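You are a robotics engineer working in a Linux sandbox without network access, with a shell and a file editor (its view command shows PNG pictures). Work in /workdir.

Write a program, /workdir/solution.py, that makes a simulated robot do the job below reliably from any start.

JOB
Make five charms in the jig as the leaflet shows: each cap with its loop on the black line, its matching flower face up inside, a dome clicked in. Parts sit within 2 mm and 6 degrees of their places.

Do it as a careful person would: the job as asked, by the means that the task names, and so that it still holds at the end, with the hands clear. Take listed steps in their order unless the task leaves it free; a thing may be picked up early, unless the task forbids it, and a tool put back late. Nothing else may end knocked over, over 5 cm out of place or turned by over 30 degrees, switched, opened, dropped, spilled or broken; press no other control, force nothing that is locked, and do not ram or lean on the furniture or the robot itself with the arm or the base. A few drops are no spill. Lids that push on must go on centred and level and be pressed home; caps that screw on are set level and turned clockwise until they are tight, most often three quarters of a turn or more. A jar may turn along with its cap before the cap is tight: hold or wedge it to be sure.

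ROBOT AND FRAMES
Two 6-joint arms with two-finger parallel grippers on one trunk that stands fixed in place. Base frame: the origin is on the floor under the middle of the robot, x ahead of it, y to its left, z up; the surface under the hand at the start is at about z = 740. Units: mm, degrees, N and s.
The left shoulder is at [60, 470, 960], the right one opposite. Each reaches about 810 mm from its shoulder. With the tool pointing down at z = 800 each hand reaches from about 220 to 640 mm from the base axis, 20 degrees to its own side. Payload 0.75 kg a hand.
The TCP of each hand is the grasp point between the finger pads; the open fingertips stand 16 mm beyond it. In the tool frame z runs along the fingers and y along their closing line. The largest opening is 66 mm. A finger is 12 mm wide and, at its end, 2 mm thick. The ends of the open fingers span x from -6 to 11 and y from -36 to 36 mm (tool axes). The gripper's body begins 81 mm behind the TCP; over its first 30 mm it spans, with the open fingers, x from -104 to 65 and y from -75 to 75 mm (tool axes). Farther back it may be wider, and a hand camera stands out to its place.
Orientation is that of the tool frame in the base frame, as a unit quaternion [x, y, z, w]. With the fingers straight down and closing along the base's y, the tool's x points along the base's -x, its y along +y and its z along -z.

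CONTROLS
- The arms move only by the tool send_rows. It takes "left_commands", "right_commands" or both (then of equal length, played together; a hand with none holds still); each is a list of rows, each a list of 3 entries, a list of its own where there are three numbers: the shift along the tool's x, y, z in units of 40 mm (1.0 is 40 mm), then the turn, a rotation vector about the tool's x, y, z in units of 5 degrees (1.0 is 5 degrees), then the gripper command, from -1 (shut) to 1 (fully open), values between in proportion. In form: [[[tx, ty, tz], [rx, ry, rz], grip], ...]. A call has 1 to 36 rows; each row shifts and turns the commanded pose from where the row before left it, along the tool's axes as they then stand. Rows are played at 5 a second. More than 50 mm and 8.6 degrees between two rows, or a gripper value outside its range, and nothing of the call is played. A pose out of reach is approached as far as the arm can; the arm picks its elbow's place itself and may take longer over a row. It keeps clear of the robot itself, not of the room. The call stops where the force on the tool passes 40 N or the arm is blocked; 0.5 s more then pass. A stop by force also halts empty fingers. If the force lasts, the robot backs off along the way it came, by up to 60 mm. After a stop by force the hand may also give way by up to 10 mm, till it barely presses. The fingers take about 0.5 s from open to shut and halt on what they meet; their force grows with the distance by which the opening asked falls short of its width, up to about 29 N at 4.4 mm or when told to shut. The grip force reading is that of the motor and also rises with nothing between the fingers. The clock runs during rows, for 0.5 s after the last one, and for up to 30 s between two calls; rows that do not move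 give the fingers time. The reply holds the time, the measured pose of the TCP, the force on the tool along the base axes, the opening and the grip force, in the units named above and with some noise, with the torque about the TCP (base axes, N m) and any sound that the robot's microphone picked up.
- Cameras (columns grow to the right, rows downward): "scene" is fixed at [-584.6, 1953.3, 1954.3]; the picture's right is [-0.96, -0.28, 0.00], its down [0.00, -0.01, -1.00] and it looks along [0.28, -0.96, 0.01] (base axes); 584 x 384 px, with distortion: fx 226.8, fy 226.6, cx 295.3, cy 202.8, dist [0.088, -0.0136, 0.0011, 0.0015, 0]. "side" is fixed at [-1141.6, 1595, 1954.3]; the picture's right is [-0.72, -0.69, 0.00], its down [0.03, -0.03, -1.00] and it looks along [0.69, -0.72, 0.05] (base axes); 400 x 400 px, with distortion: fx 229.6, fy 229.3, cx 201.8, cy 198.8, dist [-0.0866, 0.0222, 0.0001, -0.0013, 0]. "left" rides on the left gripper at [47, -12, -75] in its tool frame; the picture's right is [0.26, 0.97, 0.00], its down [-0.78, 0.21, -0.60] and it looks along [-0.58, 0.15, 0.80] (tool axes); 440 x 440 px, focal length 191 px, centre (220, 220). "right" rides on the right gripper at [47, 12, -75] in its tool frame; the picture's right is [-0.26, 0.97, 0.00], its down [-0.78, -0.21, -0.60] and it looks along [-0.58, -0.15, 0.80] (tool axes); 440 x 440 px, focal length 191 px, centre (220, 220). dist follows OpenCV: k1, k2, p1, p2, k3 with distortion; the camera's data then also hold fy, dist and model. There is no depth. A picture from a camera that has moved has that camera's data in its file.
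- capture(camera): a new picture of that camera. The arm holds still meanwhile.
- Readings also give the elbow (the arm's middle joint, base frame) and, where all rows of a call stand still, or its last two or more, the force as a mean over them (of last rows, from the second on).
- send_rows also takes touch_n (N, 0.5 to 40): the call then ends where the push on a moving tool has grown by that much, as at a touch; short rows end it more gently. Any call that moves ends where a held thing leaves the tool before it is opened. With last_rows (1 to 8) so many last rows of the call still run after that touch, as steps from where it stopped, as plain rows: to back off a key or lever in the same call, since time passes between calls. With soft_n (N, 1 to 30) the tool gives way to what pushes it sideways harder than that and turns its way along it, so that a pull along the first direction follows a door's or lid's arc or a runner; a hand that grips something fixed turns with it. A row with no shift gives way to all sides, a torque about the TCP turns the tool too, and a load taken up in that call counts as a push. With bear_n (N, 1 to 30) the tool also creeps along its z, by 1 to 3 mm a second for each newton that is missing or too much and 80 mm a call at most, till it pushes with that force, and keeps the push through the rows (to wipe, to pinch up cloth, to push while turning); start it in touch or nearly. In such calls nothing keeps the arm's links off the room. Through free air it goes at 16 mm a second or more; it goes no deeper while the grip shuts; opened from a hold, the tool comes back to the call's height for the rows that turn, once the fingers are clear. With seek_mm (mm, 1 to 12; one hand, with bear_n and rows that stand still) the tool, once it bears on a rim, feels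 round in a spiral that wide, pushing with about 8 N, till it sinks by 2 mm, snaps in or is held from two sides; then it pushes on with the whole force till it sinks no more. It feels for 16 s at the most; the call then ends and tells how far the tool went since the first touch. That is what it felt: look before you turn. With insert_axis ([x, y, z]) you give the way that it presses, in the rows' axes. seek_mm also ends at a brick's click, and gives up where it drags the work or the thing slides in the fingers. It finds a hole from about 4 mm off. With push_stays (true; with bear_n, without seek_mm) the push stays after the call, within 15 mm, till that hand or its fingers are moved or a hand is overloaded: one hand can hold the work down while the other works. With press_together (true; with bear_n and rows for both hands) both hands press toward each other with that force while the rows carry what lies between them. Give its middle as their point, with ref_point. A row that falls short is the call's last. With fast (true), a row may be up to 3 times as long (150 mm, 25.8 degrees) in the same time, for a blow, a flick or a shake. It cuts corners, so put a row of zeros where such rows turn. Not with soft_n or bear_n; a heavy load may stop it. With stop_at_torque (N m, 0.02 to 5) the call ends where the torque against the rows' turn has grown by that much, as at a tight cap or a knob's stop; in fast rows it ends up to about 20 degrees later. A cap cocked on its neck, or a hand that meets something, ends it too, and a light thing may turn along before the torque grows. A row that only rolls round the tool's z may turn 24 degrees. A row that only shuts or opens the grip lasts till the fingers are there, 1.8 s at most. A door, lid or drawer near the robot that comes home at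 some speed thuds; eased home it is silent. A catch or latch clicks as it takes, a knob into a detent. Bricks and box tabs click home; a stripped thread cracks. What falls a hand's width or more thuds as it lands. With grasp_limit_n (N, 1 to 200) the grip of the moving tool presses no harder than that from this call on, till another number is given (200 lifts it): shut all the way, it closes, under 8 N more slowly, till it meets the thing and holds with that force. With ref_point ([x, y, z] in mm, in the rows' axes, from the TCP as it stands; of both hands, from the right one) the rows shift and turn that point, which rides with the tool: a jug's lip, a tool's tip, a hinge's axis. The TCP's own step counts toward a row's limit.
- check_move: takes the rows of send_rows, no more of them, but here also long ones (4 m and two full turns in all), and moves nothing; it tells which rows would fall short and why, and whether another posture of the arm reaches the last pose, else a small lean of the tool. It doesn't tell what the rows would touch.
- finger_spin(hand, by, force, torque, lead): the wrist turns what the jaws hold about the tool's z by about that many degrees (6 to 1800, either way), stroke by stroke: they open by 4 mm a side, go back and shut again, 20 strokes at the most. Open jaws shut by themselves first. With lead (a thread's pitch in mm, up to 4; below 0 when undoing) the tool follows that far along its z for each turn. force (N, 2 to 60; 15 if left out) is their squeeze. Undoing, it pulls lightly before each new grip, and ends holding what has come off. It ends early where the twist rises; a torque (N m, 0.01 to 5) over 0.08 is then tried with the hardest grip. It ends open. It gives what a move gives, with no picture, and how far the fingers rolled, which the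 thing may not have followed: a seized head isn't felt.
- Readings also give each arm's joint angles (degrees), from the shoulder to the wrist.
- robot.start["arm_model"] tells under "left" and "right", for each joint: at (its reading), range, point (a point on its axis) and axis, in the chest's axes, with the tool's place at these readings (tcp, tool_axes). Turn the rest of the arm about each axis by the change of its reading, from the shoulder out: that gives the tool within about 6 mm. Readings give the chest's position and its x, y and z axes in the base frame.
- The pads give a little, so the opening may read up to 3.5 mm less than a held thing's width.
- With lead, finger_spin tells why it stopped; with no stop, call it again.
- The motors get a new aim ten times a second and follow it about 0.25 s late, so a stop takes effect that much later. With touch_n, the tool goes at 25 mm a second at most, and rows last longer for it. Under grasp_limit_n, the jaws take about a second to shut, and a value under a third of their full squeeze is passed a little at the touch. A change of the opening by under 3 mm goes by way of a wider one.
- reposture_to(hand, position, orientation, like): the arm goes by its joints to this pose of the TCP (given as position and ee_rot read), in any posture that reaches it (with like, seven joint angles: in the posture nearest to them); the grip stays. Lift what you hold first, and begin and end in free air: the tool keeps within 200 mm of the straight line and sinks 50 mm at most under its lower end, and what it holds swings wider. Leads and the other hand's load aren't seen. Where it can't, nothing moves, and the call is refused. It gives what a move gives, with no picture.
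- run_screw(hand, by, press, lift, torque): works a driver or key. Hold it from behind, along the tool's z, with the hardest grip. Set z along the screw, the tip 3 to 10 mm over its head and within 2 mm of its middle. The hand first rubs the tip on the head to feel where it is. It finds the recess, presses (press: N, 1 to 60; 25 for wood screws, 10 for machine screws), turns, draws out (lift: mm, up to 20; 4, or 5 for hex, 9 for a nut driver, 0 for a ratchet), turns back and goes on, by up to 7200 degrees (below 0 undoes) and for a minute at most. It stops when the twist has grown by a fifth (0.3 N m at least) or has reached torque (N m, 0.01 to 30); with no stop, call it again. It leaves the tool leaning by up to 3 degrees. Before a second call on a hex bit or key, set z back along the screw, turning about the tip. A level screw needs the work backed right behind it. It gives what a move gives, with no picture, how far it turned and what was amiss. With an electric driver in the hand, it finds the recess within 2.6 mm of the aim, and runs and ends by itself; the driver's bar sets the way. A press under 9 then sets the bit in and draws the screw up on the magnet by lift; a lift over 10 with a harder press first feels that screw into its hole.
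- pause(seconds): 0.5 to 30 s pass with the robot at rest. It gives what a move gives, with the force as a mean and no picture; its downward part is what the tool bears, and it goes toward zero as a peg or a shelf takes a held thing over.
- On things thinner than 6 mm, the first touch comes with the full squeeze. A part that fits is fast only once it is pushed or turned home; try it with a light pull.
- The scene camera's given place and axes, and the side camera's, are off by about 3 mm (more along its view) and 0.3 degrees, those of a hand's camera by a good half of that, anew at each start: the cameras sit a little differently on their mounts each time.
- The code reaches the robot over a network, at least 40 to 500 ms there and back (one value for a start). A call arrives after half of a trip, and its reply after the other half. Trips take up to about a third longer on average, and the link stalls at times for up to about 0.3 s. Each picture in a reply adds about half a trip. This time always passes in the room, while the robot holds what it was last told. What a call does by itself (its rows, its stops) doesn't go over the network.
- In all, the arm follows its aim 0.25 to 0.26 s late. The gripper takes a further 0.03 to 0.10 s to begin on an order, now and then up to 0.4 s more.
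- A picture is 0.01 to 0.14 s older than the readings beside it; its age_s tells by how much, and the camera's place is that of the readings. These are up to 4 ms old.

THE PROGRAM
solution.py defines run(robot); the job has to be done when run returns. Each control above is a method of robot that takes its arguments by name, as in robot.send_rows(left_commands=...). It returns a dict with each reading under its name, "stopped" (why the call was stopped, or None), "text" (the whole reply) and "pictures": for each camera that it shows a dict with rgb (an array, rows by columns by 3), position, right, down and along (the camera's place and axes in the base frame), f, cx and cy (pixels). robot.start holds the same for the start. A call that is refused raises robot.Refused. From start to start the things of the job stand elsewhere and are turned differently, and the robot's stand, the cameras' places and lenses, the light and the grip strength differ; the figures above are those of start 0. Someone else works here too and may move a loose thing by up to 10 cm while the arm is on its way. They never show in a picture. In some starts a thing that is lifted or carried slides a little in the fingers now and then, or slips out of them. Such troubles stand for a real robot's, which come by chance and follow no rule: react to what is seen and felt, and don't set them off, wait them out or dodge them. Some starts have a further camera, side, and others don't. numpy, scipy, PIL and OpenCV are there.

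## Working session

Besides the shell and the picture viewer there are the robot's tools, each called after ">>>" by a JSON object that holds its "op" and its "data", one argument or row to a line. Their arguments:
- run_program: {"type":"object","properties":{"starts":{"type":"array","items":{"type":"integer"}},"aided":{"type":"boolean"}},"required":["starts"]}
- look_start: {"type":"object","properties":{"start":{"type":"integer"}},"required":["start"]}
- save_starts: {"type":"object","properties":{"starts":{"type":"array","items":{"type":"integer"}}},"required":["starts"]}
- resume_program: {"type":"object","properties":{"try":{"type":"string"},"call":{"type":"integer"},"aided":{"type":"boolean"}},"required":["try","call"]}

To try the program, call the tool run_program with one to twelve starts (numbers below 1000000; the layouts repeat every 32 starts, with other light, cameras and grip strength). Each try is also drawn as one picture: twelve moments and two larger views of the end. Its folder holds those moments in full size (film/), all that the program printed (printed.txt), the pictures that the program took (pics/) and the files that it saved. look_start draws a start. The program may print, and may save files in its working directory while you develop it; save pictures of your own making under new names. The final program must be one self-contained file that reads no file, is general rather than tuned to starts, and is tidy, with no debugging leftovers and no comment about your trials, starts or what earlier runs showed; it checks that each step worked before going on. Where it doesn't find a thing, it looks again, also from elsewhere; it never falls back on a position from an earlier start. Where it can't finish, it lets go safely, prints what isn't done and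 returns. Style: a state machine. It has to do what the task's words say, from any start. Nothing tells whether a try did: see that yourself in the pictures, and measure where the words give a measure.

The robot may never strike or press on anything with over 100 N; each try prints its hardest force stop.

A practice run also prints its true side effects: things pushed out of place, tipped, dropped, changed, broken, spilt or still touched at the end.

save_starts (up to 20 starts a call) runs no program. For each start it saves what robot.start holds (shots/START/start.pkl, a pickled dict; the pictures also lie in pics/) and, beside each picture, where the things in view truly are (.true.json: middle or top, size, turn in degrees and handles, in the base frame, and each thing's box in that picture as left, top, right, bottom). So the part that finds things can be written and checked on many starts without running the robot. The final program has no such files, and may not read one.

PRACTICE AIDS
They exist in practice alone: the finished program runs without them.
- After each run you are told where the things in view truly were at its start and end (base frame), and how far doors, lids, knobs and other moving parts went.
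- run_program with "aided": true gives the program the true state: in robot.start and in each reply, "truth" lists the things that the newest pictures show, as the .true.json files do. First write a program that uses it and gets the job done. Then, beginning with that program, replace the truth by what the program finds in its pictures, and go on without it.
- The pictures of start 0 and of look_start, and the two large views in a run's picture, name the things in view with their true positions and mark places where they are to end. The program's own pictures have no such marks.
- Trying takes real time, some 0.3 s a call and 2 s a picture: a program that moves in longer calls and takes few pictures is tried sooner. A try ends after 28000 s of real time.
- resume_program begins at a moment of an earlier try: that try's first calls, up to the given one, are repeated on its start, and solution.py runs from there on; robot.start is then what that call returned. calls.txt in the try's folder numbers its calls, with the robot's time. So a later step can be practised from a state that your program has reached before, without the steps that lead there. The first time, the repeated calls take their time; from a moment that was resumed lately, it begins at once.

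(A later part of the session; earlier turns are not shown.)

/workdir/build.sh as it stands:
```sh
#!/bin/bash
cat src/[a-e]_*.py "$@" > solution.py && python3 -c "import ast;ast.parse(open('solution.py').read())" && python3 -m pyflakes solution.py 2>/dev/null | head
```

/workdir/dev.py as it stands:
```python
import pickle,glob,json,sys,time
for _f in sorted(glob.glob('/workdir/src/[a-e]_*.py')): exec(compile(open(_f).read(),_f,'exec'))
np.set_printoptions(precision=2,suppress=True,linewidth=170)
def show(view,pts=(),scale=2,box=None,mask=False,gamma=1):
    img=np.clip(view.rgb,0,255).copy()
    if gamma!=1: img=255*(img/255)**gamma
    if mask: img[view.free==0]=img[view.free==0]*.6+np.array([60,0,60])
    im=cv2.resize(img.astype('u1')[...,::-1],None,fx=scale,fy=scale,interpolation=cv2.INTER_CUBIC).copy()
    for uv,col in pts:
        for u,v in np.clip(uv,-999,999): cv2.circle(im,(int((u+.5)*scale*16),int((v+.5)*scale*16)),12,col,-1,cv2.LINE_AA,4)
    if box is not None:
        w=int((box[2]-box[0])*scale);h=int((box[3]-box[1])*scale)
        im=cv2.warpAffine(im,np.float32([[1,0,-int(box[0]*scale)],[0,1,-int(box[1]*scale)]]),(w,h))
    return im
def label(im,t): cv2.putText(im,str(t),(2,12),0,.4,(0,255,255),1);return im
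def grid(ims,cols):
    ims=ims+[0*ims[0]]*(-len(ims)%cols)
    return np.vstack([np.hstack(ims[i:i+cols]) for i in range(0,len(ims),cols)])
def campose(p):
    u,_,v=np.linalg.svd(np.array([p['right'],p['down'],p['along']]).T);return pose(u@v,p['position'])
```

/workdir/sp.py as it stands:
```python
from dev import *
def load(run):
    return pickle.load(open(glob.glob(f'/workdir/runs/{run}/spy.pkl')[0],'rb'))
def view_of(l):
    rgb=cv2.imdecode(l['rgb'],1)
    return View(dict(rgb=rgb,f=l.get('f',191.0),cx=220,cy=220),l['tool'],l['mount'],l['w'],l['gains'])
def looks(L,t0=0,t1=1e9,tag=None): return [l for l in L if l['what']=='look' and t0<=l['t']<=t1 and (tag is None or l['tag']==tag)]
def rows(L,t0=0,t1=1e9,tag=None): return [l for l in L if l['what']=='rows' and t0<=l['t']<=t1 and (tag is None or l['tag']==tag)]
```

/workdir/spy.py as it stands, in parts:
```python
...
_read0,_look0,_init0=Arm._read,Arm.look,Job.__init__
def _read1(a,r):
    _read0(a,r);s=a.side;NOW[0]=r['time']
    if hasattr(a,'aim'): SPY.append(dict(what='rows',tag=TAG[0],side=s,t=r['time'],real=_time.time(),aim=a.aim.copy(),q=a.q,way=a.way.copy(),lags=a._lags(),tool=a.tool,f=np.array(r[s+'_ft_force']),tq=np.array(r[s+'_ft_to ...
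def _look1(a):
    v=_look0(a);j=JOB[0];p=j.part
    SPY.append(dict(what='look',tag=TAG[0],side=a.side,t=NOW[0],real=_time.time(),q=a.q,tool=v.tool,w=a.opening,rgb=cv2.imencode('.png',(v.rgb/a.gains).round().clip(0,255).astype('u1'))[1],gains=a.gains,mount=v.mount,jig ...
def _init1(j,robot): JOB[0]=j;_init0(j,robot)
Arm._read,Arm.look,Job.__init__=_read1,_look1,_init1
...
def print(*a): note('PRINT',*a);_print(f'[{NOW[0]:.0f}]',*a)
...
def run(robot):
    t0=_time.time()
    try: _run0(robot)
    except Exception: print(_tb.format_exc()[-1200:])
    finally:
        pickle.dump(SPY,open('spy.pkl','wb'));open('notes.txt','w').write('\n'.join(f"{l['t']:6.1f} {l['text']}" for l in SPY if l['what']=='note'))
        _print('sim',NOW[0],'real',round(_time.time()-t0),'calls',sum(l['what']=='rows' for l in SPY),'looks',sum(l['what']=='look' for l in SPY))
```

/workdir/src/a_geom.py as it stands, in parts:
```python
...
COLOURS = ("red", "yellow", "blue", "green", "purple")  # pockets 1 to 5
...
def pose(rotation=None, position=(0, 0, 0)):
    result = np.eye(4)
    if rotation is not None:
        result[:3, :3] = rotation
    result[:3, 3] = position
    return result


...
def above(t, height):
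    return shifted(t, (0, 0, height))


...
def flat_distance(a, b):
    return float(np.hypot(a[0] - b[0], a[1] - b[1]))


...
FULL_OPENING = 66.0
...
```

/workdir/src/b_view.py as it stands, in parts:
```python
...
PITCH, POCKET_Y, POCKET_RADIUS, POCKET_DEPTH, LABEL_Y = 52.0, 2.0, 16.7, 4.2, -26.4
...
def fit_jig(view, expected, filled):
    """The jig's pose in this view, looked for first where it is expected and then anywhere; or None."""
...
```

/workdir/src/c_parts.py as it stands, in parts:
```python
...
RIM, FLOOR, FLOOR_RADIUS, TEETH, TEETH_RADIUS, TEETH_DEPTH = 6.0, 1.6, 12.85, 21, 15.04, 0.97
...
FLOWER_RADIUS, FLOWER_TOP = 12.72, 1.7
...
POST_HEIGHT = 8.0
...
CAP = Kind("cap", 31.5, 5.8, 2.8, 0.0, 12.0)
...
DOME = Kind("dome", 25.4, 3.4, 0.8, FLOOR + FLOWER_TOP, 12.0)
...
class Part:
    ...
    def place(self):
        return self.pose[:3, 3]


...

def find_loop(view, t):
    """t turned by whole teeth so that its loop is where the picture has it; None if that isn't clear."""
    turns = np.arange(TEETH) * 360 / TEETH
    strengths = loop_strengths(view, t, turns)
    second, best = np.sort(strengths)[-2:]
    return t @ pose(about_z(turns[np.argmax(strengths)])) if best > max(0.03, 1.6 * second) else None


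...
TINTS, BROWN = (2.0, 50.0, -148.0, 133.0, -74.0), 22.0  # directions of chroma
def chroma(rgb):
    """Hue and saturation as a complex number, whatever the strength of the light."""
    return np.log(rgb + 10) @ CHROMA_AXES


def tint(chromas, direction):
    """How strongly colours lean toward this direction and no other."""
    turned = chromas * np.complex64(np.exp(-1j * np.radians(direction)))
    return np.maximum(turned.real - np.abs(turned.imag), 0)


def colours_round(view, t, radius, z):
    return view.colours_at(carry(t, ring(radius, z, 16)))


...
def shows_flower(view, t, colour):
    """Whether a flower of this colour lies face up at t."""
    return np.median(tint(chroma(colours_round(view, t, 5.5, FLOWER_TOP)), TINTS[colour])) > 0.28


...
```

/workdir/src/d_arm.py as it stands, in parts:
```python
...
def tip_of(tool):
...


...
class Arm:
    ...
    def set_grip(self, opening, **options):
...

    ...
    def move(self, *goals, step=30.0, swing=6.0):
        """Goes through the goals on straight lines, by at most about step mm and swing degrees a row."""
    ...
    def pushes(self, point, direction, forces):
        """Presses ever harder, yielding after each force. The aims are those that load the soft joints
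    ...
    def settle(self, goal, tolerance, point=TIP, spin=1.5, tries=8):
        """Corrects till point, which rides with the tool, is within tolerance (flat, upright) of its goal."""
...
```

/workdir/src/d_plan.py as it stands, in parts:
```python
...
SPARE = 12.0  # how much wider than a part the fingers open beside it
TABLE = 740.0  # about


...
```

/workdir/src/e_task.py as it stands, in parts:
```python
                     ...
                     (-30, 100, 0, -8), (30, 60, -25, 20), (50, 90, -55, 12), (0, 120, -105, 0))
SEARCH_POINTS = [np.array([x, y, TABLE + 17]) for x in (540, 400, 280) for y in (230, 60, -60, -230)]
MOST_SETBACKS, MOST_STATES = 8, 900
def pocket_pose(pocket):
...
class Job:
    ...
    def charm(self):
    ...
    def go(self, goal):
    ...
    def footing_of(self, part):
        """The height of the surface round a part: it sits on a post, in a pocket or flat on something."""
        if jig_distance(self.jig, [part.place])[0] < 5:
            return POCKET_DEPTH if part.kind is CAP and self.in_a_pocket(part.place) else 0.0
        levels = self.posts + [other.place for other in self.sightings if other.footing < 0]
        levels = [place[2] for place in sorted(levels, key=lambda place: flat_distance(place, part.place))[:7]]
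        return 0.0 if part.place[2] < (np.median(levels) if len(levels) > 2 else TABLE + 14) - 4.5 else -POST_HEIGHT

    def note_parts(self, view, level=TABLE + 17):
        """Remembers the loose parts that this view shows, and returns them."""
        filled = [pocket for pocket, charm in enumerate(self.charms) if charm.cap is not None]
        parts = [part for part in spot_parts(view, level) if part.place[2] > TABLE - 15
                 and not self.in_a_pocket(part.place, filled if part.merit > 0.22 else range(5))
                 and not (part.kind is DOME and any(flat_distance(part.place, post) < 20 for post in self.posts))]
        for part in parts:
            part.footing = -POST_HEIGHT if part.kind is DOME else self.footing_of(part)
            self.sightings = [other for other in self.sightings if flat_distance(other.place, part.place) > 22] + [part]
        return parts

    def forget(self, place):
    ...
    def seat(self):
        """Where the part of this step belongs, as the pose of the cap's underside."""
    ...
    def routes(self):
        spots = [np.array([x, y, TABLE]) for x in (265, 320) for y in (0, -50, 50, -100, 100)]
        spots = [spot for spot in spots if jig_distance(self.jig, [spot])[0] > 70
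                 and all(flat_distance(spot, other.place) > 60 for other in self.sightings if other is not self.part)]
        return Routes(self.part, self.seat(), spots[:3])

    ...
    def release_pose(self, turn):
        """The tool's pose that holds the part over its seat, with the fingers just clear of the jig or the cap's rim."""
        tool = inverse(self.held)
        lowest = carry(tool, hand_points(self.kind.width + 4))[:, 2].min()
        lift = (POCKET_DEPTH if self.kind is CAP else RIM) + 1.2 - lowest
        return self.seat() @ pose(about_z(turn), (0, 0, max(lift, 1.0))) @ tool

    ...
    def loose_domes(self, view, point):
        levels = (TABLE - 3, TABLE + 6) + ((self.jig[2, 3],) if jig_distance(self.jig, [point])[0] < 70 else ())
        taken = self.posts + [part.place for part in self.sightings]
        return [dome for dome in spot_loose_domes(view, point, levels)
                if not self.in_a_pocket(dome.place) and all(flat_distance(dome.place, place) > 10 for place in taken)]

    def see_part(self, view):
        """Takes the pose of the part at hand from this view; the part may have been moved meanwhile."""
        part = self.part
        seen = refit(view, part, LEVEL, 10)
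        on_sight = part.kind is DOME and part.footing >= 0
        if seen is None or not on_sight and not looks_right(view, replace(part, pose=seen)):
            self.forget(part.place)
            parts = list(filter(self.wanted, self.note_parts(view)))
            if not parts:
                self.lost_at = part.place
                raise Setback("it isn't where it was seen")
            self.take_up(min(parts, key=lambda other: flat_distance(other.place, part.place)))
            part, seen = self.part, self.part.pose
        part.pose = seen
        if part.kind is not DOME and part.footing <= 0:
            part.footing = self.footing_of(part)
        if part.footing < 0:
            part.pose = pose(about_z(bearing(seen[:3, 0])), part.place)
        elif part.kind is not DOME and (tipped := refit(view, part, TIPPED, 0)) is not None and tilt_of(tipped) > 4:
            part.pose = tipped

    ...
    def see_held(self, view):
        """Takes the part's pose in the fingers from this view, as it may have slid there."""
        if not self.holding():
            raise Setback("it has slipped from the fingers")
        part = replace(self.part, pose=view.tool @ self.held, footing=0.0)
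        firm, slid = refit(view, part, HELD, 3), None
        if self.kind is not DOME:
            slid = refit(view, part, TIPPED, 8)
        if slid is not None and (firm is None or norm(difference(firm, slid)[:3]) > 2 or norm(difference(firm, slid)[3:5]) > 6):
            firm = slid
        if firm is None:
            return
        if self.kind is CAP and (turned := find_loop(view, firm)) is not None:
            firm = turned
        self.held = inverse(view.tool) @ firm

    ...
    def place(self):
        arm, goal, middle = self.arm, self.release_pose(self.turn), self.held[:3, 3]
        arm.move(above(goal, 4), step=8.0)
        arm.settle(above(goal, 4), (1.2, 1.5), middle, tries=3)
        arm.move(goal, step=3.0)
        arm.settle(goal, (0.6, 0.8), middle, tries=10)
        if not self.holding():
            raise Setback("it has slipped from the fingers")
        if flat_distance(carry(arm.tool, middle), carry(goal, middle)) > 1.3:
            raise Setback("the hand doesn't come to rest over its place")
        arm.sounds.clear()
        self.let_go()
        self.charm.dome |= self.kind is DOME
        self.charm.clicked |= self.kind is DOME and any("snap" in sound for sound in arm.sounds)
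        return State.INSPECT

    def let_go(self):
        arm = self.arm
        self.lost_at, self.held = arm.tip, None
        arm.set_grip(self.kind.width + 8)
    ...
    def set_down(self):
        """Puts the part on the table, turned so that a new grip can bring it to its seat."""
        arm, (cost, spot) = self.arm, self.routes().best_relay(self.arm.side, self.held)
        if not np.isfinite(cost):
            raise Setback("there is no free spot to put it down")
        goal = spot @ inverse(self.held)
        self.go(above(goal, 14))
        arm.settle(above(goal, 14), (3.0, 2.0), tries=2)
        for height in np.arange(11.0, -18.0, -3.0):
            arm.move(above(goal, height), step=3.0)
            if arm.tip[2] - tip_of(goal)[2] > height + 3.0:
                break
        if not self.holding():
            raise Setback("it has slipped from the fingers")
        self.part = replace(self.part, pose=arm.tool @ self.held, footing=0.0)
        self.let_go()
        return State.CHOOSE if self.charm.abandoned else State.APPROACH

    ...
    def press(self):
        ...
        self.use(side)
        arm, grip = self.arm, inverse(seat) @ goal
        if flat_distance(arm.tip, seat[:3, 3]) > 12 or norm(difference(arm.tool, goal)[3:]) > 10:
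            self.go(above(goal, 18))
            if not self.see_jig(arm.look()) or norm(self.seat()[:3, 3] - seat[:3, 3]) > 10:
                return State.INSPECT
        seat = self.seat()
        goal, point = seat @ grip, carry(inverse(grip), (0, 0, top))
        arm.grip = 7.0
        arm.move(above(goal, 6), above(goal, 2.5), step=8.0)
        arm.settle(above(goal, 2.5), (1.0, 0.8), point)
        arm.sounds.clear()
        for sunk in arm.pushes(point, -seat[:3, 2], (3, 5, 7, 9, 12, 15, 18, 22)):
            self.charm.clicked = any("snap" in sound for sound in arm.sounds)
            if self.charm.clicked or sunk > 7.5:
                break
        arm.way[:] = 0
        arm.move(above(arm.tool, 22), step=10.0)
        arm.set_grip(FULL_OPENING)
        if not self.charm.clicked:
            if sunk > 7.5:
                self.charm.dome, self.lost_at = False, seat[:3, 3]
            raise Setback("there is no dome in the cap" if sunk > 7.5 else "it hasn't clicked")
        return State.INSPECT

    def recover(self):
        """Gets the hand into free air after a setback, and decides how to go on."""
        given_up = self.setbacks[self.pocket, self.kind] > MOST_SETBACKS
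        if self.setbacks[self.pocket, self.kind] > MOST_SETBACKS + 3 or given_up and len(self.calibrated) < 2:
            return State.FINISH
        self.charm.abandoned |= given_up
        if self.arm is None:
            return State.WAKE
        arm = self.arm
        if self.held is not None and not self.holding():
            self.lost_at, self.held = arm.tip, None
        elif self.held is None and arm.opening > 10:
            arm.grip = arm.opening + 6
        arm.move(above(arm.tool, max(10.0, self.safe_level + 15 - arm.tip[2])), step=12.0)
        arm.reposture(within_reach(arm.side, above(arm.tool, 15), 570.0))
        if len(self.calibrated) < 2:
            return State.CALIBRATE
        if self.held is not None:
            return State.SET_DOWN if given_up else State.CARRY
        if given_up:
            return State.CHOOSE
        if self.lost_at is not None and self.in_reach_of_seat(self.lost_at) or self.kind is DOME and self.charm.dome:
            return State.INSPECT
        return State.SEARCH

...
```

View /workdir/v/a.png

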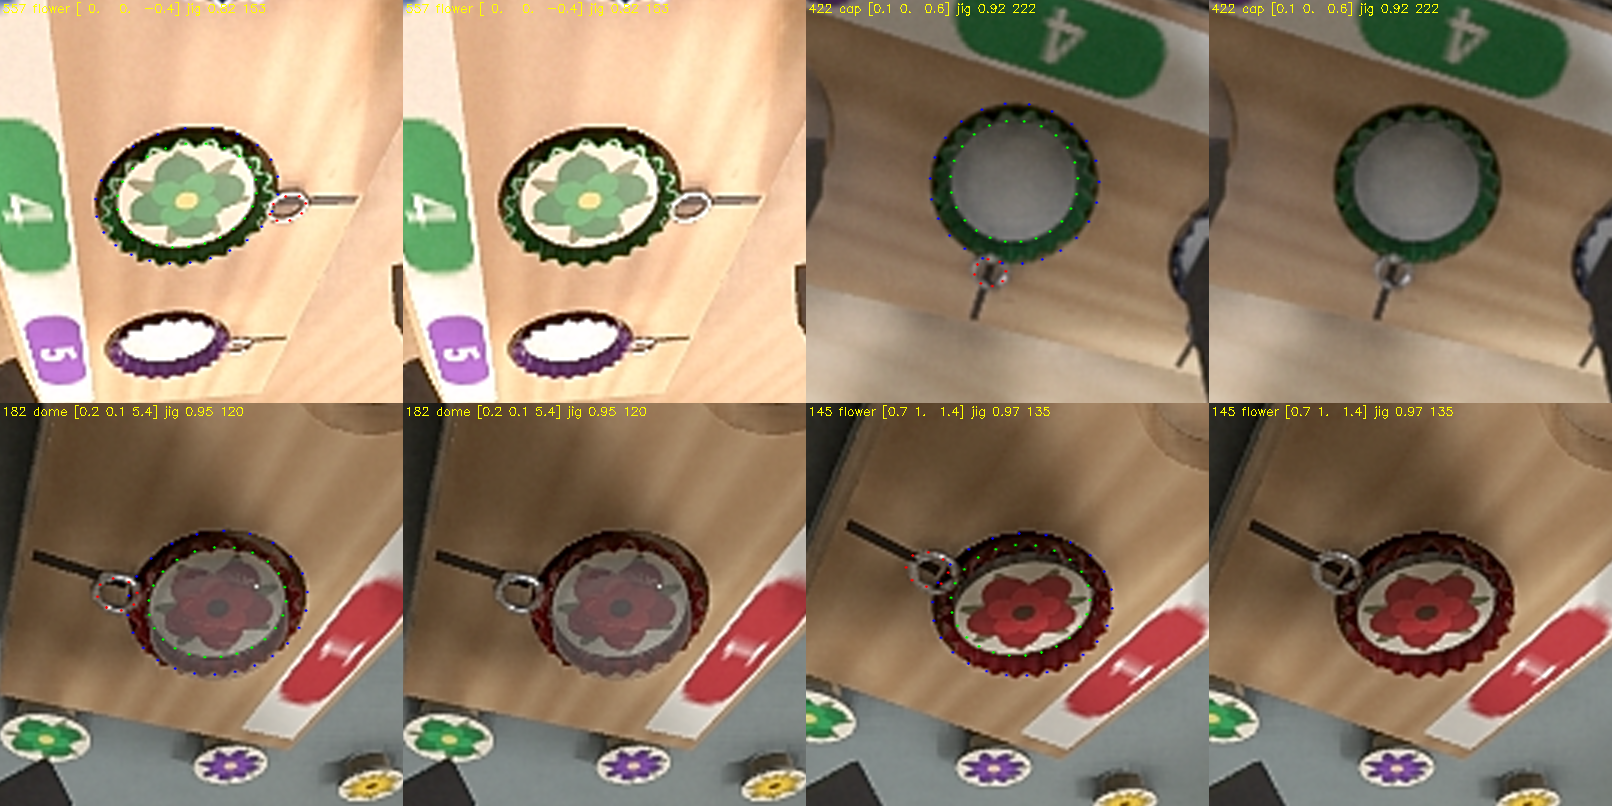

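```bash
cd /workdir && python3 - <<'EOF'
from sp import *
for r,t0,t1 in (('015_start34',280,293),('015_start34',435,445.5),('015_start38',91,104),('015_start38',119,128.5),('015_start1',97,114.5)):
    L=load(r);R=rows(L,t0,t1);print(r)
    for a,b in zip(R,R[1:]): print(round(b['t'],1),'daim',(b['aim']-a['aim'])[:5],'dq',(b['q']-a['q'])[:5],'lag',(b['aim']-b['q'])[:5],'tip',(tip_of(b['tool'])-tip_of(R[-1]['tool'])).round(1))
EOF
```

```text
015_start34
282.5 daim [-0.67  0.44  0.06  0.22 -0.43] dq [ 0.01  0.52  0.17  0.18 -0.38] lag [-0.52 -0.52 -0.57  0.15  0.26] tip [-1.9 -0.8 -2.1]
283.5 daim [ 0.   -1.41  0.   -0.61  0.  ] dq [-0.15 -0.05  0.07 -0.24  0.07] lag [-0.38 -1.88 -0.64 -0.22  0.18] tip [-0.6 -2.5 -1.9]
284.5 daim [ 0.    0.   -0.61  0.57  0.  ] dq [ 0.    0.09 -0.6   0.2   0.31] lag [-0.38 -1.97 -0.65  0.15 -0.13] tip [ 0.5 -0.3 -0.1]
285.5 daim [0.   0.   0.   0.   0.74] dq [-0.02 -0.12  0.21 -0.   -0.09] lag [-0.36 -1.85 -0.86  0.15  0.7 ] tip [ 0.2 -0.9  0. ]
286.7 daim [0.   1.49 0.   0.   0.  ] dq [-0.05  0.24 -0.03  0.24  0.2 ] lag [-0.31 -0.6  -0.83 -0.09  0.5 ] tip [-0.9 -1.8 -2. ]
287.7 daim [ 0.    0.   -0.14  0.    0.  ] dq [-0.06  0.1  -0.17  0.24  0.48] lag [-0.24 -0.71 -0.8  -0.33  0.01] tip [-1.6 -2.6 -2.3]
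288.7 daim [ 0.    0.   -0.26  0.    0.  ] dq [ 0.02  0.05 -0.12 -0.13  0.12] lag [-0.26 -0.75 -0.94 -0.21 -0.11] tip [-1.3 -2.6 -2.1]
289.7 daim [ 0.    0.   -0.24  0.    0.  ] dq [-0.   -0.03  0.02 -0.05 -0.35] lag [-0.26 -0.73 -1.19 -0.16  0.24] tip [-0.4 -1.7 -1.9]
290.7 daim [ 0.  -1.2  0.   0.   0. ] dq [-0.01 -0.02 -0.51  0.01  0.28] lag [-0.25 -1.9  -0.68 -0.16 -0.03] tip [1.2 0.1 0.6]
291.7 daim [0.   0.   0.55 0.   0.  ] dq [ 0.02 -0.11  0.21 -0.37 -0.22] lag [-0.27 -1.8  -0.35  0.21  0.18] tip [ 1.8 -0.6  0.6]
292.6 daim [0.   0.   0.22 0.35 0.  ] dq [-0.03  0.03  0.05  0.67  0.04] lag [-0.24 -1.83 -0.17 -0.12  0.14] tip [0. 0. 0.]
015_start34
437.6 daim [ 0.    0.   -1.16  0.62  0.58] dq [ 0.14 -0.04 -0.24  0.51  0.21] lag [ 0.24 -0.57 -1.01  0.06  0.13] tip [ 0.2 -1.3  1.4]
439.1 daim [ 0.    0.    0.   -0.26  0.17] dq [ 0.02  0.03 -0.07 -0.33  0.05] lag [ 0.21 -0.6  -0.94  0.13  0.26] tip [ 0.8 -0.7  1.5]
440.1 daim [ 0.    0.    0.   -0.1   0.21] dq [-0.01 -0.04  0.   -0.05  0.4 ] lag [ 0.22 -0.55 -0.94  0.09  0.07] tip [-0.3  0.1  1.8]
441.1 daim [ 0.    0.    0.92  0.   -0.62] dq [ 0.02  0.05  0.15 -0.01 -0.72] lag [ 0.2  -0.61 -0.17  0.1   0.17] tip [ 0.9 -0.7  0.8]
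442.1 daim [0.   0.   0.   0.   0.16] dq [-0.06  0.    0.18  0.09  0.23] lag [ 0.26 -0.61 -0.35  0.01  0.1 ] tip [-0.8  0.6  0. ]
443.1 daim [ 0.    0.   -0.86  0.    0.  ] dq [ 0.04 -0.01 -0.53 -0.23  0.34] lag [ 0.22 -0.6  -0.68  0.24 -0.24] tip [ 1.5 -0.4  2.3]
444.0 daim [ 0.    0.    0.78  0.01 -0.04] dq [ 0.05  0.02  0.44 -0.12 -0.51] lag [ 0.17 -0.62 -0.34  0.37  0.22] tip [0.4 0.2 0.3]
445.2 daim [0.   0.   0.   0.08 0.  ] dq [ 0.    0.02  0.03  0.14 -0.  ] lag [ 0.17 -0.65 -0.36  0.31  0.23] tip [0. 0. 0.]
015_start38
92.5 daim [ 0.    0.   -0.28 -0.17  0.23] dq [-0.03  0.11 -0.55 -0.07  0.32] lag [-0.1  -0.73 -1.09 -0.06  0.19] tip [0.3 0.7 6.7]
93.9 daim [ 0.58  0.4   1.3  -0.35 -0.81] dq [ 0.02  0.05  1.01 -0.11 -0.97] lag [ 0.46 -0.37 -0.8  -0.3   0.34] tip [-0.5  2.4  0.9]
94.8 daim [ 0.    0.   -0.72  0.69  0.  ] dq [ 0.    0.34 -0.64  0.6   0.52] lag [ 0.45 -0.72 -0.88 -0.22 -0.17] tip [-1.7  0.6  0.8]
95.8 daim [ 0.    0.   -0.43 -0.24  0.67] dq [ 0.    0.15 -0.44 -0.03  0.54] lag [ 0.45 -0.87 -0.87 -0.43 -0.04] tip [-2.1  0.5  1.2]
96.8 daim [ 0.    0.   -0.23 -0.46  0.  ] dq [ 0.16  0.32 -0.81 -0.78  0.5 ] lag [ 0.28 -1.19 -0.29 -0.12 -0.54] tip [-1.3  0.   1.6]
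97.7 daim [ 0.    0.   -0.73 -0.43  0.7 ] dq [ 0.07  0.03 -0.88 -0.43  0.68] lag [ 0.22 -1.22 -0.14 -0.12 -0.52] tip [ 0.  -1.   5.6]
98.7 daim [ 0.    0.    0.53 -0.3   0.18] dq [ 0.    0.02  0.2  -0.59  0.12] lag [ 0.21 -1.24  0.2   0.18 -0.46] tip [0.  1.3 3.6]
99.7 daim [ 0.    0.    0.21  0.11 -0.29] dq [ 0.01 -0.04  0.09  0.   -0.06] lag [ 0.2  -1.2   0.32  0.28 -0.69] tip [-0.2  1.3  3.5]
100.6 daim [ 0.    0.    0.2   0.13 -0.14] dq [ 0.01  0.    0.35  0.06 -0.35] lag [ 0.19 -1.21  0.17  0.36 -0.49] tip [-0.6  1.6  1.7]
101.6 daim [ 0.    0.    0.    0.11 -0.17] dq [-0.06  0.02  0.04  0.45 -0.17] lag [ 0.26 -1.23  0.12  0.02 -0.49] tip [-0.6  0.9  1.8]
102.5 daim [ 0.    0.    0.    0.   -0.08] dq [ 0.   -0.03  0.07 -0.03 -0.06] lag [ 0.25 -1.2   0.05  0.05 -0.51] tip [-0.6  1.   1.6]
103.5 daim [ 0.   0.   0.   0.  -0.1] dq [ 0.06  0.01  0.4   0.02 -0.9 ] lag [ 0.19 -1.21 -0.35  0.03  0.29] tip [0. 0. 0.]
015_start38
121.5 daim [ 0.    0.   -0.56 -0.57 -0.29] dq [-0.01  0.13 -0.16 -0.53  0.04] lag [ 0.14 -0.49 -1.06  0.29 -0.44] tip [-0.6 -2.9 -1.6]
122.5 daim [ 0.    0.   -0.39  0.18  0.  ] dq [-0.    0.22 -0.63 -0.02 -0.57] lag [ 0.14 -0.71 -0.82  0.49  0.13] tip [ 3.2 -0.2  1. ]
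123.5 daim [ 0.    0.   -0.32  0.36  0.94] dq [ 0.01  0.03 -0.08  0.52  0.9 ] lag [ 0.13 -0.74 -1.06  0.33  0.17] tip [ 0.3 -0.7 -0.4]
124.4 daim [ 0.    0.   -0.34 -0.42  0.4 ] dq [-0.01  0.04 -0.24 -0.18  0.78] lag [ 0.15 -0.78 -1.17  0.08 -0.21] tip [-0.5 -1.9 -0.6]
125.4 daim [ 0.    0.   -0.28  0.    0.  ] dq [ 0.01 -0.04 -0.78 -0.16  0.58] lag [ 0.13 -0.74 -0.67  0.24 -0.79] tip [ 1.6 -0.4  3.9]
126.4 daim [ 0.    0.    1.23  0.07 -0.1 ] dq [ 0.02  0.1   0.57 -0.25 -0.38] lag [ 0.12 -0.84 -0.01  0.56 -0.51] tip [ 0.  -2.1 -0.3]
127.3 daim [ 0.    0.    0.    0.3  -0.55] dq [ 0.05 -0.09  0.34  0.76 -0.4 ] lag [ 0.06 -0.75 -0.35  0.1  -0.66] tip [-1.5 -0.5 -0.7]
128.3 daim [ 0.    0.   -0.89 -0.58  0.  ] dq [ 0.01  0.01 -0.03 -0.24 -0.41] lag [ 0.06 -0.76 -1.21 -0.24 -0.25] tip [0. 0. 0.]
015_start1
99.2 daim [ 0.    0.   -1.03  0.    0.  ] dq [-0.04  0.06 -0.43  0.   -0.37] lag [-0.27 -0.81 -0.82 -0.04 -0.01] tip [ 2.  -0.8  4.7]
100.3 daim [0.   0.   0.   0.   0.57] dq [ 0.02 -0.   -0.21 -0.16  0.6 ] lag [-0.29 -0.8  -0.62  0.12 -0.04] tip [1.5 0.  5.4]
101.5 daim [0.   0.   0.39 0.1  0.  ] dq [-0.02 -0.05  0.12  0.1  -0.21] lag [-0.27 -0.75 -0.34  0.11  0.17] tip [ 1.5 -0.2  5.4]
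103.0 daim [-0.    0.32  0.73 -0.09 -1.15] dq [-0.01  0.11  0.45 -0.09 -0.62] lag [-0.27 -0.55 -0.06  0.11 -0.37] tip [1.2 0.6 2.2]
104.1 daim [ 0.    0.    0.34  0.18 -0.26] dq [ 0.01 -0.02  0.41 -0.12 -0.35] lag [-0.28 -0.53 -0.14  0.41 -0.27] tip [0.6 1.5 0.5]
105.2 daim [0.   0.   0.   0.25 0.  ] dq [-0.02  0.06  0.17  0.15 -0.26] lag [-0.26 -0.59 -0.3   0.51 -0.01] tip [ 0.3  1.5 -0.8]
106.3 daim [0.   0.   0.   0.18 0.  ] dq [-0.14 -0.02  0.08  0.45 -0.06] lag [-0.12 -0.56 -0.38  0.24  0.04] tip [ 0.2  1.6 -1. ]
107.5 daim [ 0.    0.   -0.83  0.17  0.2 ] dq [-0.02  0.14 -0.54  0.45  0.51] lag [-0.1  -0.7  -0.67 -0.04 -0.26] tip [0.  0.1 0.2]
108.5 daim [ 0.    0.    0.   -0.32  0.14] dq [ 0.01 -0.09  0.19 -0.21 -0.28] lag [-0.11 -0.61 -0.86 -0.15  0.16] tip [0.5 0.4 0.2]
109.7 daim [0.   0.   0.   0.   0.18] dq [ 0.    0.01  0.    0.   -0.01] lag [-0.11 -0.62 -0.86 -0.15  0.35] tip [0.5 0.4 0.1]
110.8 daim [0.   0.   0.   0.   0.11] dq [-0.01  0.08 -0.15  0.04  0.18] lag [-0.1  -0.7  -0.72 -0.2   0.29] tip [0.5 0.4 0. ]
111.9 daim [0.   0.   0.   0.   0.17] dq [-0.   -0.   -0.05 -0.4   0.52] lag [-0.1  -0.7  -0.67  0.2  -0.07] tip [ 0.   2.4 -0.1]
113.0 daim [ 0.    0.    0.    0.23 -0.32] dq [-0.    0.04 -0.06  0.18 -0.27] lag [-0.1  -0.74 -0.61  0.26 -0.12] tip [0.6 1.2 0.1]
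114.0 daim [0.   0.   0.   0.17 0.  ] dq [-0.03 -0.02  0.09  0.54 -0.22] lag [-0.07 -0.72 -0.7  -0.11  0.09] tip [0. 0. 0.]
```

```bash
cd /workdir && python3 - <<'EOF'
import json,glob
f=sorted(glob.glob('shots/1/pics/*left.true.json')+glob.glob('shots/1/*left.true.json'))[0]
d=json.load(open(f));print(type(d));print(json.dumps(d)[:1500])
EOF
grep -n "truth" exp.py t_log.py | head
```

```text
<class 'dict'>
{"time_s": 0.0, "things": [{"name": "charm jig", "centre": [483.0, -25.0, 760.0], "size": [280.0, 72.0, 22.0], "yaw": -90.0, "tilt": 0, "foot_top_z": [749.0, 771.0], "box": [9, 128, 188, 205]}, {"name": "red charm cap", "centre": [538.0, 182.0, 760.0], "size": [32.0, 39.0, 6.0], "yaw": -55.0, "tilt": 0, "foot_top_z": [757.0, 763.0], "box": [203, 208, 217, 222]}, {"name": "yellow charm cap", "centre": [468.0, 164.0, 760.0], "size": [32.0, 39.0, 6.0], "yaw": -110.0, "tilt": 0, "foot_top_z": [757.0, 763.0], "box": [203, 179, 219, 194]}, {"name": "yellow flower disc", "centre": [580.0, 95.0, 758.0], "size": [25.0, 25.0, 2.0], "yaw": 160.0, "tilt": 0, "foot_top_z": [757.0, 759.0], "box": [164, 216, 175, 225]}, {"name": "blue charm cap", "centre": [537.0, 247.0, 760.0], "size": [32.0, 39.0, 6.0], "yaw": -140.0, "tilt": 0, "foot_top_z": [757.0, 763.0], "box": [230, 214, 246, 225]}, {"name": "blue flower disc", "centre": [580.0, -145.0, 758.0], "size": [25.0, 25.0, 2.0], "yaw": -130.0, "tilt": 0, "foot_top_z": [757.0, 759.0]}, {"name": "green charm cap", "centre": [468.0, 290.0, 760.0], "size": [32.0, 39.0, 6.0], "yaw": -75.0, "tilt": 0, "foot_top_z": [757.0, 763.0], "box": [260, 192, 274, 208]}, {"name": "purple charm cap", "centre": [467.0, 230.0, 760.0], "size": [32.0, 39.0, 6.0], "yaw": -30.0, "tilt": 0, "foot_top_z": [757.0, 763.0], "box": [233, 186, 248, 200]}, {"name":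 "purple flower disc", "centre": [580.0, 35.0, 758.0], "size": [25.0, 25.0, 2.0], "yaw": 10.0, "tilt": 0, "foo
```

```bash
cd /workdir && python3 - <<'EOF'
from sp import *
for r in ('015_start1','015_start34','015_start38'):
    for l in looks(load(r),tag='inspect'):
        v=view_of(l);p=l['pocket'];f=fit_jig(v,l['jig'],{p})
        if f is None: print('nojig');continue
        t=f.pose@pocket_pose(p)@pose(None,(0,0,FLOOR))
        c=chroma(colours_round(v,t,5.5,FLOWER_TOP));rim=colours_round(v,t,11.9,FLOWER_TOP)
        print(r,round(l['t']),l['kind'],COLOURS[p],'tint',np.median(tint(c,TINTS[p])).round(2),'abs',np.median(abs(c)).round(2),'ang',np.degrees(np.angle(c.mean())).round(),np.median(colours_round(v,t,5.5,FLOWER_TOP),0).round(),l['gains'])
EOF
```

```text
015_start1 118 cap red tint 0.03 abs 0.1 ang 35.0 [92. 87. 81.] [0.94 0.99 1.07]
015_start1 147 flower red tint 1.16 abs 1.25 ang -2.0 [182.  44.  46.] [0.95 0.99 1.06]
015_start1 226 dome red tint 0.24 abs 0.29 ang -7.0 [100.  71.  74.] [0.94 0.99 1.07]
015_start34 153 cap red tint 0.1 abs 0.2 ang 27.0 [210. 184. 164.] [1.01 1.   1.  ]
015_start34 180 flower red tint 0.84 abs 0.85 ang 1.0 [230.  93.  90.] [1.01 1.   1.  ]
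015_start34 210 dome red tint 0.49 abs 0.5 ang 4.0 [159.  93.  88.] [1.01 1.   1.  ]
015_start34 219 dome red tint 0.48 abs 0.51 ang 4.0 [159.  93.  88.] [1.01 1.   1.  ]
015_start34 296 cap yellow tint 0.19 abs 0.31 ang 31.0 [145. 120.  98.] [1.01 1.   1.  ]
015_start34 337 cap blue tint 0.0 abs 0.05 ang 31.0 [111. 108. 105.] [1.05 0.97 0.98]
015_start34 422 cap green tint 0.0 abs 0.08 ang 40.0 [89. 87. 81.] [1.05 0.97 0.98]
015_start34 466 cap purple tint 0.0 abs 0.07 ang 33.0 [113. 109. 104.] [1.05 0.97 0.98]
015_start34 496 flower yellow tint 1.35 abs 1.42 ang 52.0 [153. 122.  31.] [1.05 0.97 0.98]
015_start34 525 flower blue tint 0.78 abs 0.8 ang -147.0 [35. 57. 99.] [1.01 1.   1.  ]
015_start34 557 flower green tint 0.21 abs 0.35 ang 113.0 [117. 173. 113.] [1.01 1.   1.  ]
015_start38 107 cap red tint 0.0 abs 0.01 ang 95.0 [169. 170. 169.] [0.95 1.01 1.05]
015_start38 145 flower red tint 1.11 abs 1.15 ang 1.0 [103.  26.  25.] [1.03 1.   0.97]
015_start38 182 dome red tint 0.38 abs 0.39 ang -0.0 [95. 61. 61.] [1.03 1.   0.97]
```

```bash
cd /workdir && python3 - <<'EOF'
import re
def sub(path,a,b,n=1):
    s=open(path).read();assert s.count(a)>=1,(path,a);open(path,'w').write(s.replace(a,b) if n==0 else s.replace(a,b,n))
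T='src/e_task.py';C='src/c_parts.py';A='src/d_arm.py'
sub(T,"            arm.grip = arm.opening + 6\n","            arm.grip = min(arm.opening + 6, FULL_OPENING)\n")
sub(T,'''        levels = self.posts + [other.place for other in self.sightings if other.footing < 0]
        levels = [place[2] for place in sorted(levels, key=lambda place: flat_distance(place, part.place))[:7]]
        return 0.0 if part.place[2] < (np.median(levels) if len(levels) > 2 else TABLE + 14) - 4.5 else -POST_HEIGHT
''','''        return 0.0 if part.place[2] < self.post_level(part.place) - 4.5 else -POST_HEIGHT

    def post_level(self, near):
        """The height of the posts' tops, on which nearly all parts begin."""
        places = sorted(self.posts + [part.place for part in self.sightings], key=lambda place: flat_distance(place, near))
        return np.median([place[2] for place in places[:9]]) if places else TABLE + POST_LEVEL
''')
sub('src/d_plan.py','TABLE = 740.0  # about\n','TABLE, POST_LEVEL = 740.0, 17.0  # about the table\'s height, and that of the posts\' tops over it\n')
sub(T,"TABLE + 17","TABLE + POST_LEVEL",0)
sub(T,'''            part.footing = -POST_HEIGHT if part.kind is DOME else self.footing_of(part)
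            self.sightings = [other for other in self.sightings if flat_distance(other.place, part.place) > 22] + [part]
''','''            self.forget(part.place)
            self.sightings.append(part)
        for part in parts:
            part.footing = -POST_HEIGHT if part.kind is DOME else self.footing_of(part)
''')
sub(T,'''        spots = [np.array([x, y, TABLE]) for x in (265, 320) for y in (0, -50, 50, -100, 100)]
''','''        table = self.post_level((0, 0)) - POST_LEVEL
        spots = [np.array([x, y, table]) for x in (265, 320) for y in (0, -50, 50, -100, 100, -150, 150)]
''')
sub(T,"levels = (TABLE - 3, TABLE + 6) + (","levels = tuple(self.post_level(point) - (POST_LEVEL, POST_HEIGHT)) + (")
sub(T,'''        self.go(above(goal, 14))
        arm.settle(above(goal, 14), (3.0, 2.0), tries=2)
        for height in np.arange(11.0, -18.0, -3.0):''','''        self.go(above(goal, 10))
        arm.settle(above(goal, 10), (3.0, 2.0), tries=2)
        for height in np.arange(6.0, -18.0, -3.0):''')
sub(T,"(turned := find_loop(view, firm)) is not None","(turned := find_loop(view, firm, 2)) is not None")
sub(C,'''def find_loop(view, t):
    """t turned by whole teeth so that its loop is where the picture has it; None if that isn't clear."""
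    turns = np.arange(TEETH) * 360 / TEETH''','''def find_loop(view, t, teeth=TEETH // 2):
    """t turned by at most so many whole teeth so that its loop is where the picture has it; None if that isn't clear."""
    turns = np.arange(-teeth, teeth + 1) * 360 / TEETH''')
sub(C,'''    return np.median(tint(chroma(colours_round(view, t, 5.5, FLOWER_TOP)), TINTS[colour])) > 0.28
''','''    petals, margin = (chroma(colours_round(view, t, radius, FLOWER_TOP)) for radius in (5.5, 11.2))
    return np.median(tint(petals - margin[np.argsort(np.abs(margin))[:8]].mean(), TINTS[colour])) > 0.15
''')
# release a little higher for the parts that go into a cap
sub(T,"lift = (POCKET_DEPTH if self.kind is CAP else RIM) + 1.2 - lowest","lift = (POCKET_DEPTH + 1.5 if self.kind is CAP else RIM + 2.0) - lowest")
sub(T,'''        arm.settle(above(goal, 4), (1.2, 1.5), middle, tries=3)
        arm.move(goal, step=3.0)
        arm.settle(goal, (0.6, 0.8), middle, tries=10)
''','''        arm.settle(above(goal, 4), (1.5, 1.8), middle, tries=3)
        arm.move(goal, step=3.0)
        arm.settle(goal, (0.8 if self.kind is CAP else 0.6, 1.2), middle, 1.5 if self.kind is CAP else 5.0, tries=12)
''')
sub(T,'''        arm.grip = 7.0
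        arm.move(above(goal, 6), above(goal, 2.5), step=8.0)
        arm.settle(above(goal, 2.5), (1.0, 0.8), point)
        arm.sounds.clear()
        for sunk in arm.pushes(point, -seat[:3, 2], (3, 5, 7, 9, 12, 15, 18, 22)):
            self.charm.clicked = any("snap" in sound for sound in arm.sounds)
            if self.charm.clicked or sunk > 7.5:
                break
''','''        arm.sounds.clear()
        arm.set_grip(7.0, grasp_limit_n=200)
        arm.move(above(goal, 7), above(goal, 3.5), step=8.0)
        arm.settle(above(goal, 3.5), (1.0, 1.0), point, 5.0)
        for sunk in arm.pushes(point, -seat[:3, 2], (2, 4, 6, 8, 10, 12, 15, 18, 22)):
            self.charm.clicked = any("snap" in sound for sound in arm.sounds)
            if self.charm.clicked or sunk > 8.5:
                break
''')
sub(T,"sunk > 7.5","sunk > 8.5",0)
sub('spy.py',"stopped=r['stopped'],","stopped=r['stopped'],truth=_truth(r),")
sub('spy.py',"def _read1(a,r):","""def _truth(r):
    t=r.get('truth')
    if not t: return None
    if isinstance(t,dict): t=t.get('things',t)
    try: return [(x['name'],x['centre'],x['yaw'],x.get('tilt')) for x in t if any(k in x['name'] for k in ('cap','disc','dome','jig'))]
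    except Exception: return t
LAST=[None]
def _read1(a,r):""")
sub('spy.py',"def _init1(j,robot): JOB[0]=j;_init0(j,robot)","""class _Robot:
    def __init__(s,r): s.r=r
    def __getattr__(s,k): return getattr(s.r,k)
    def capture(s,**k):
        x=s.r.capture(**k);LAST[0]=_truth(x);NOW[0]=x.get('time',NOW[0]);return x
def _init1(j,robot): JOB[0]=j;_init0(j,_Robot(robot))""")
sub('spy.py',"cap=j.charm.cap));return v","cap=j.charm.cap,truth=LAST[0],flower=j.charm.flower,filled=[k for k,c in enumerate(j.charms) if c.cap is not None]));return v")
EOF
sed -i 's/^    t0=_time.time()$/    t0=_time.time();c0=_time.process_time()/; s/'"'"'real'"'"',round(_time.time()-t0),/'"'"'real'"'"',round(_time.time()-t0),'"'"'cpu'"'"',round(_time.process_time()-c0),/' spy.py
./build.sh spy.py; python3 t_c2.py 2>&1 | tail -8
```

```text
 miss 1 [(0, 'cap', 3, 1039)]
 bad 0 []
runs/010_start54 0.12239599686402541
  cap 32 merit [0.17 0.18 0.3 ] z [748.59 750.7  751.24 751.61 753.03]
  flower 51 merit [0.27 0.41 0.64] z [752.41 753.01 754.74 757.58 758.46]
  dome 41 merit [0.12 0.25 0.31] z [754.96 755.77 756.67 757.8  758.71]
 miss 3 [(0, 'cap', 1, 1037), (0, 'cap', 3, 1037), (0, 'cap', 4, 1037)]
 bad 0 []
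```

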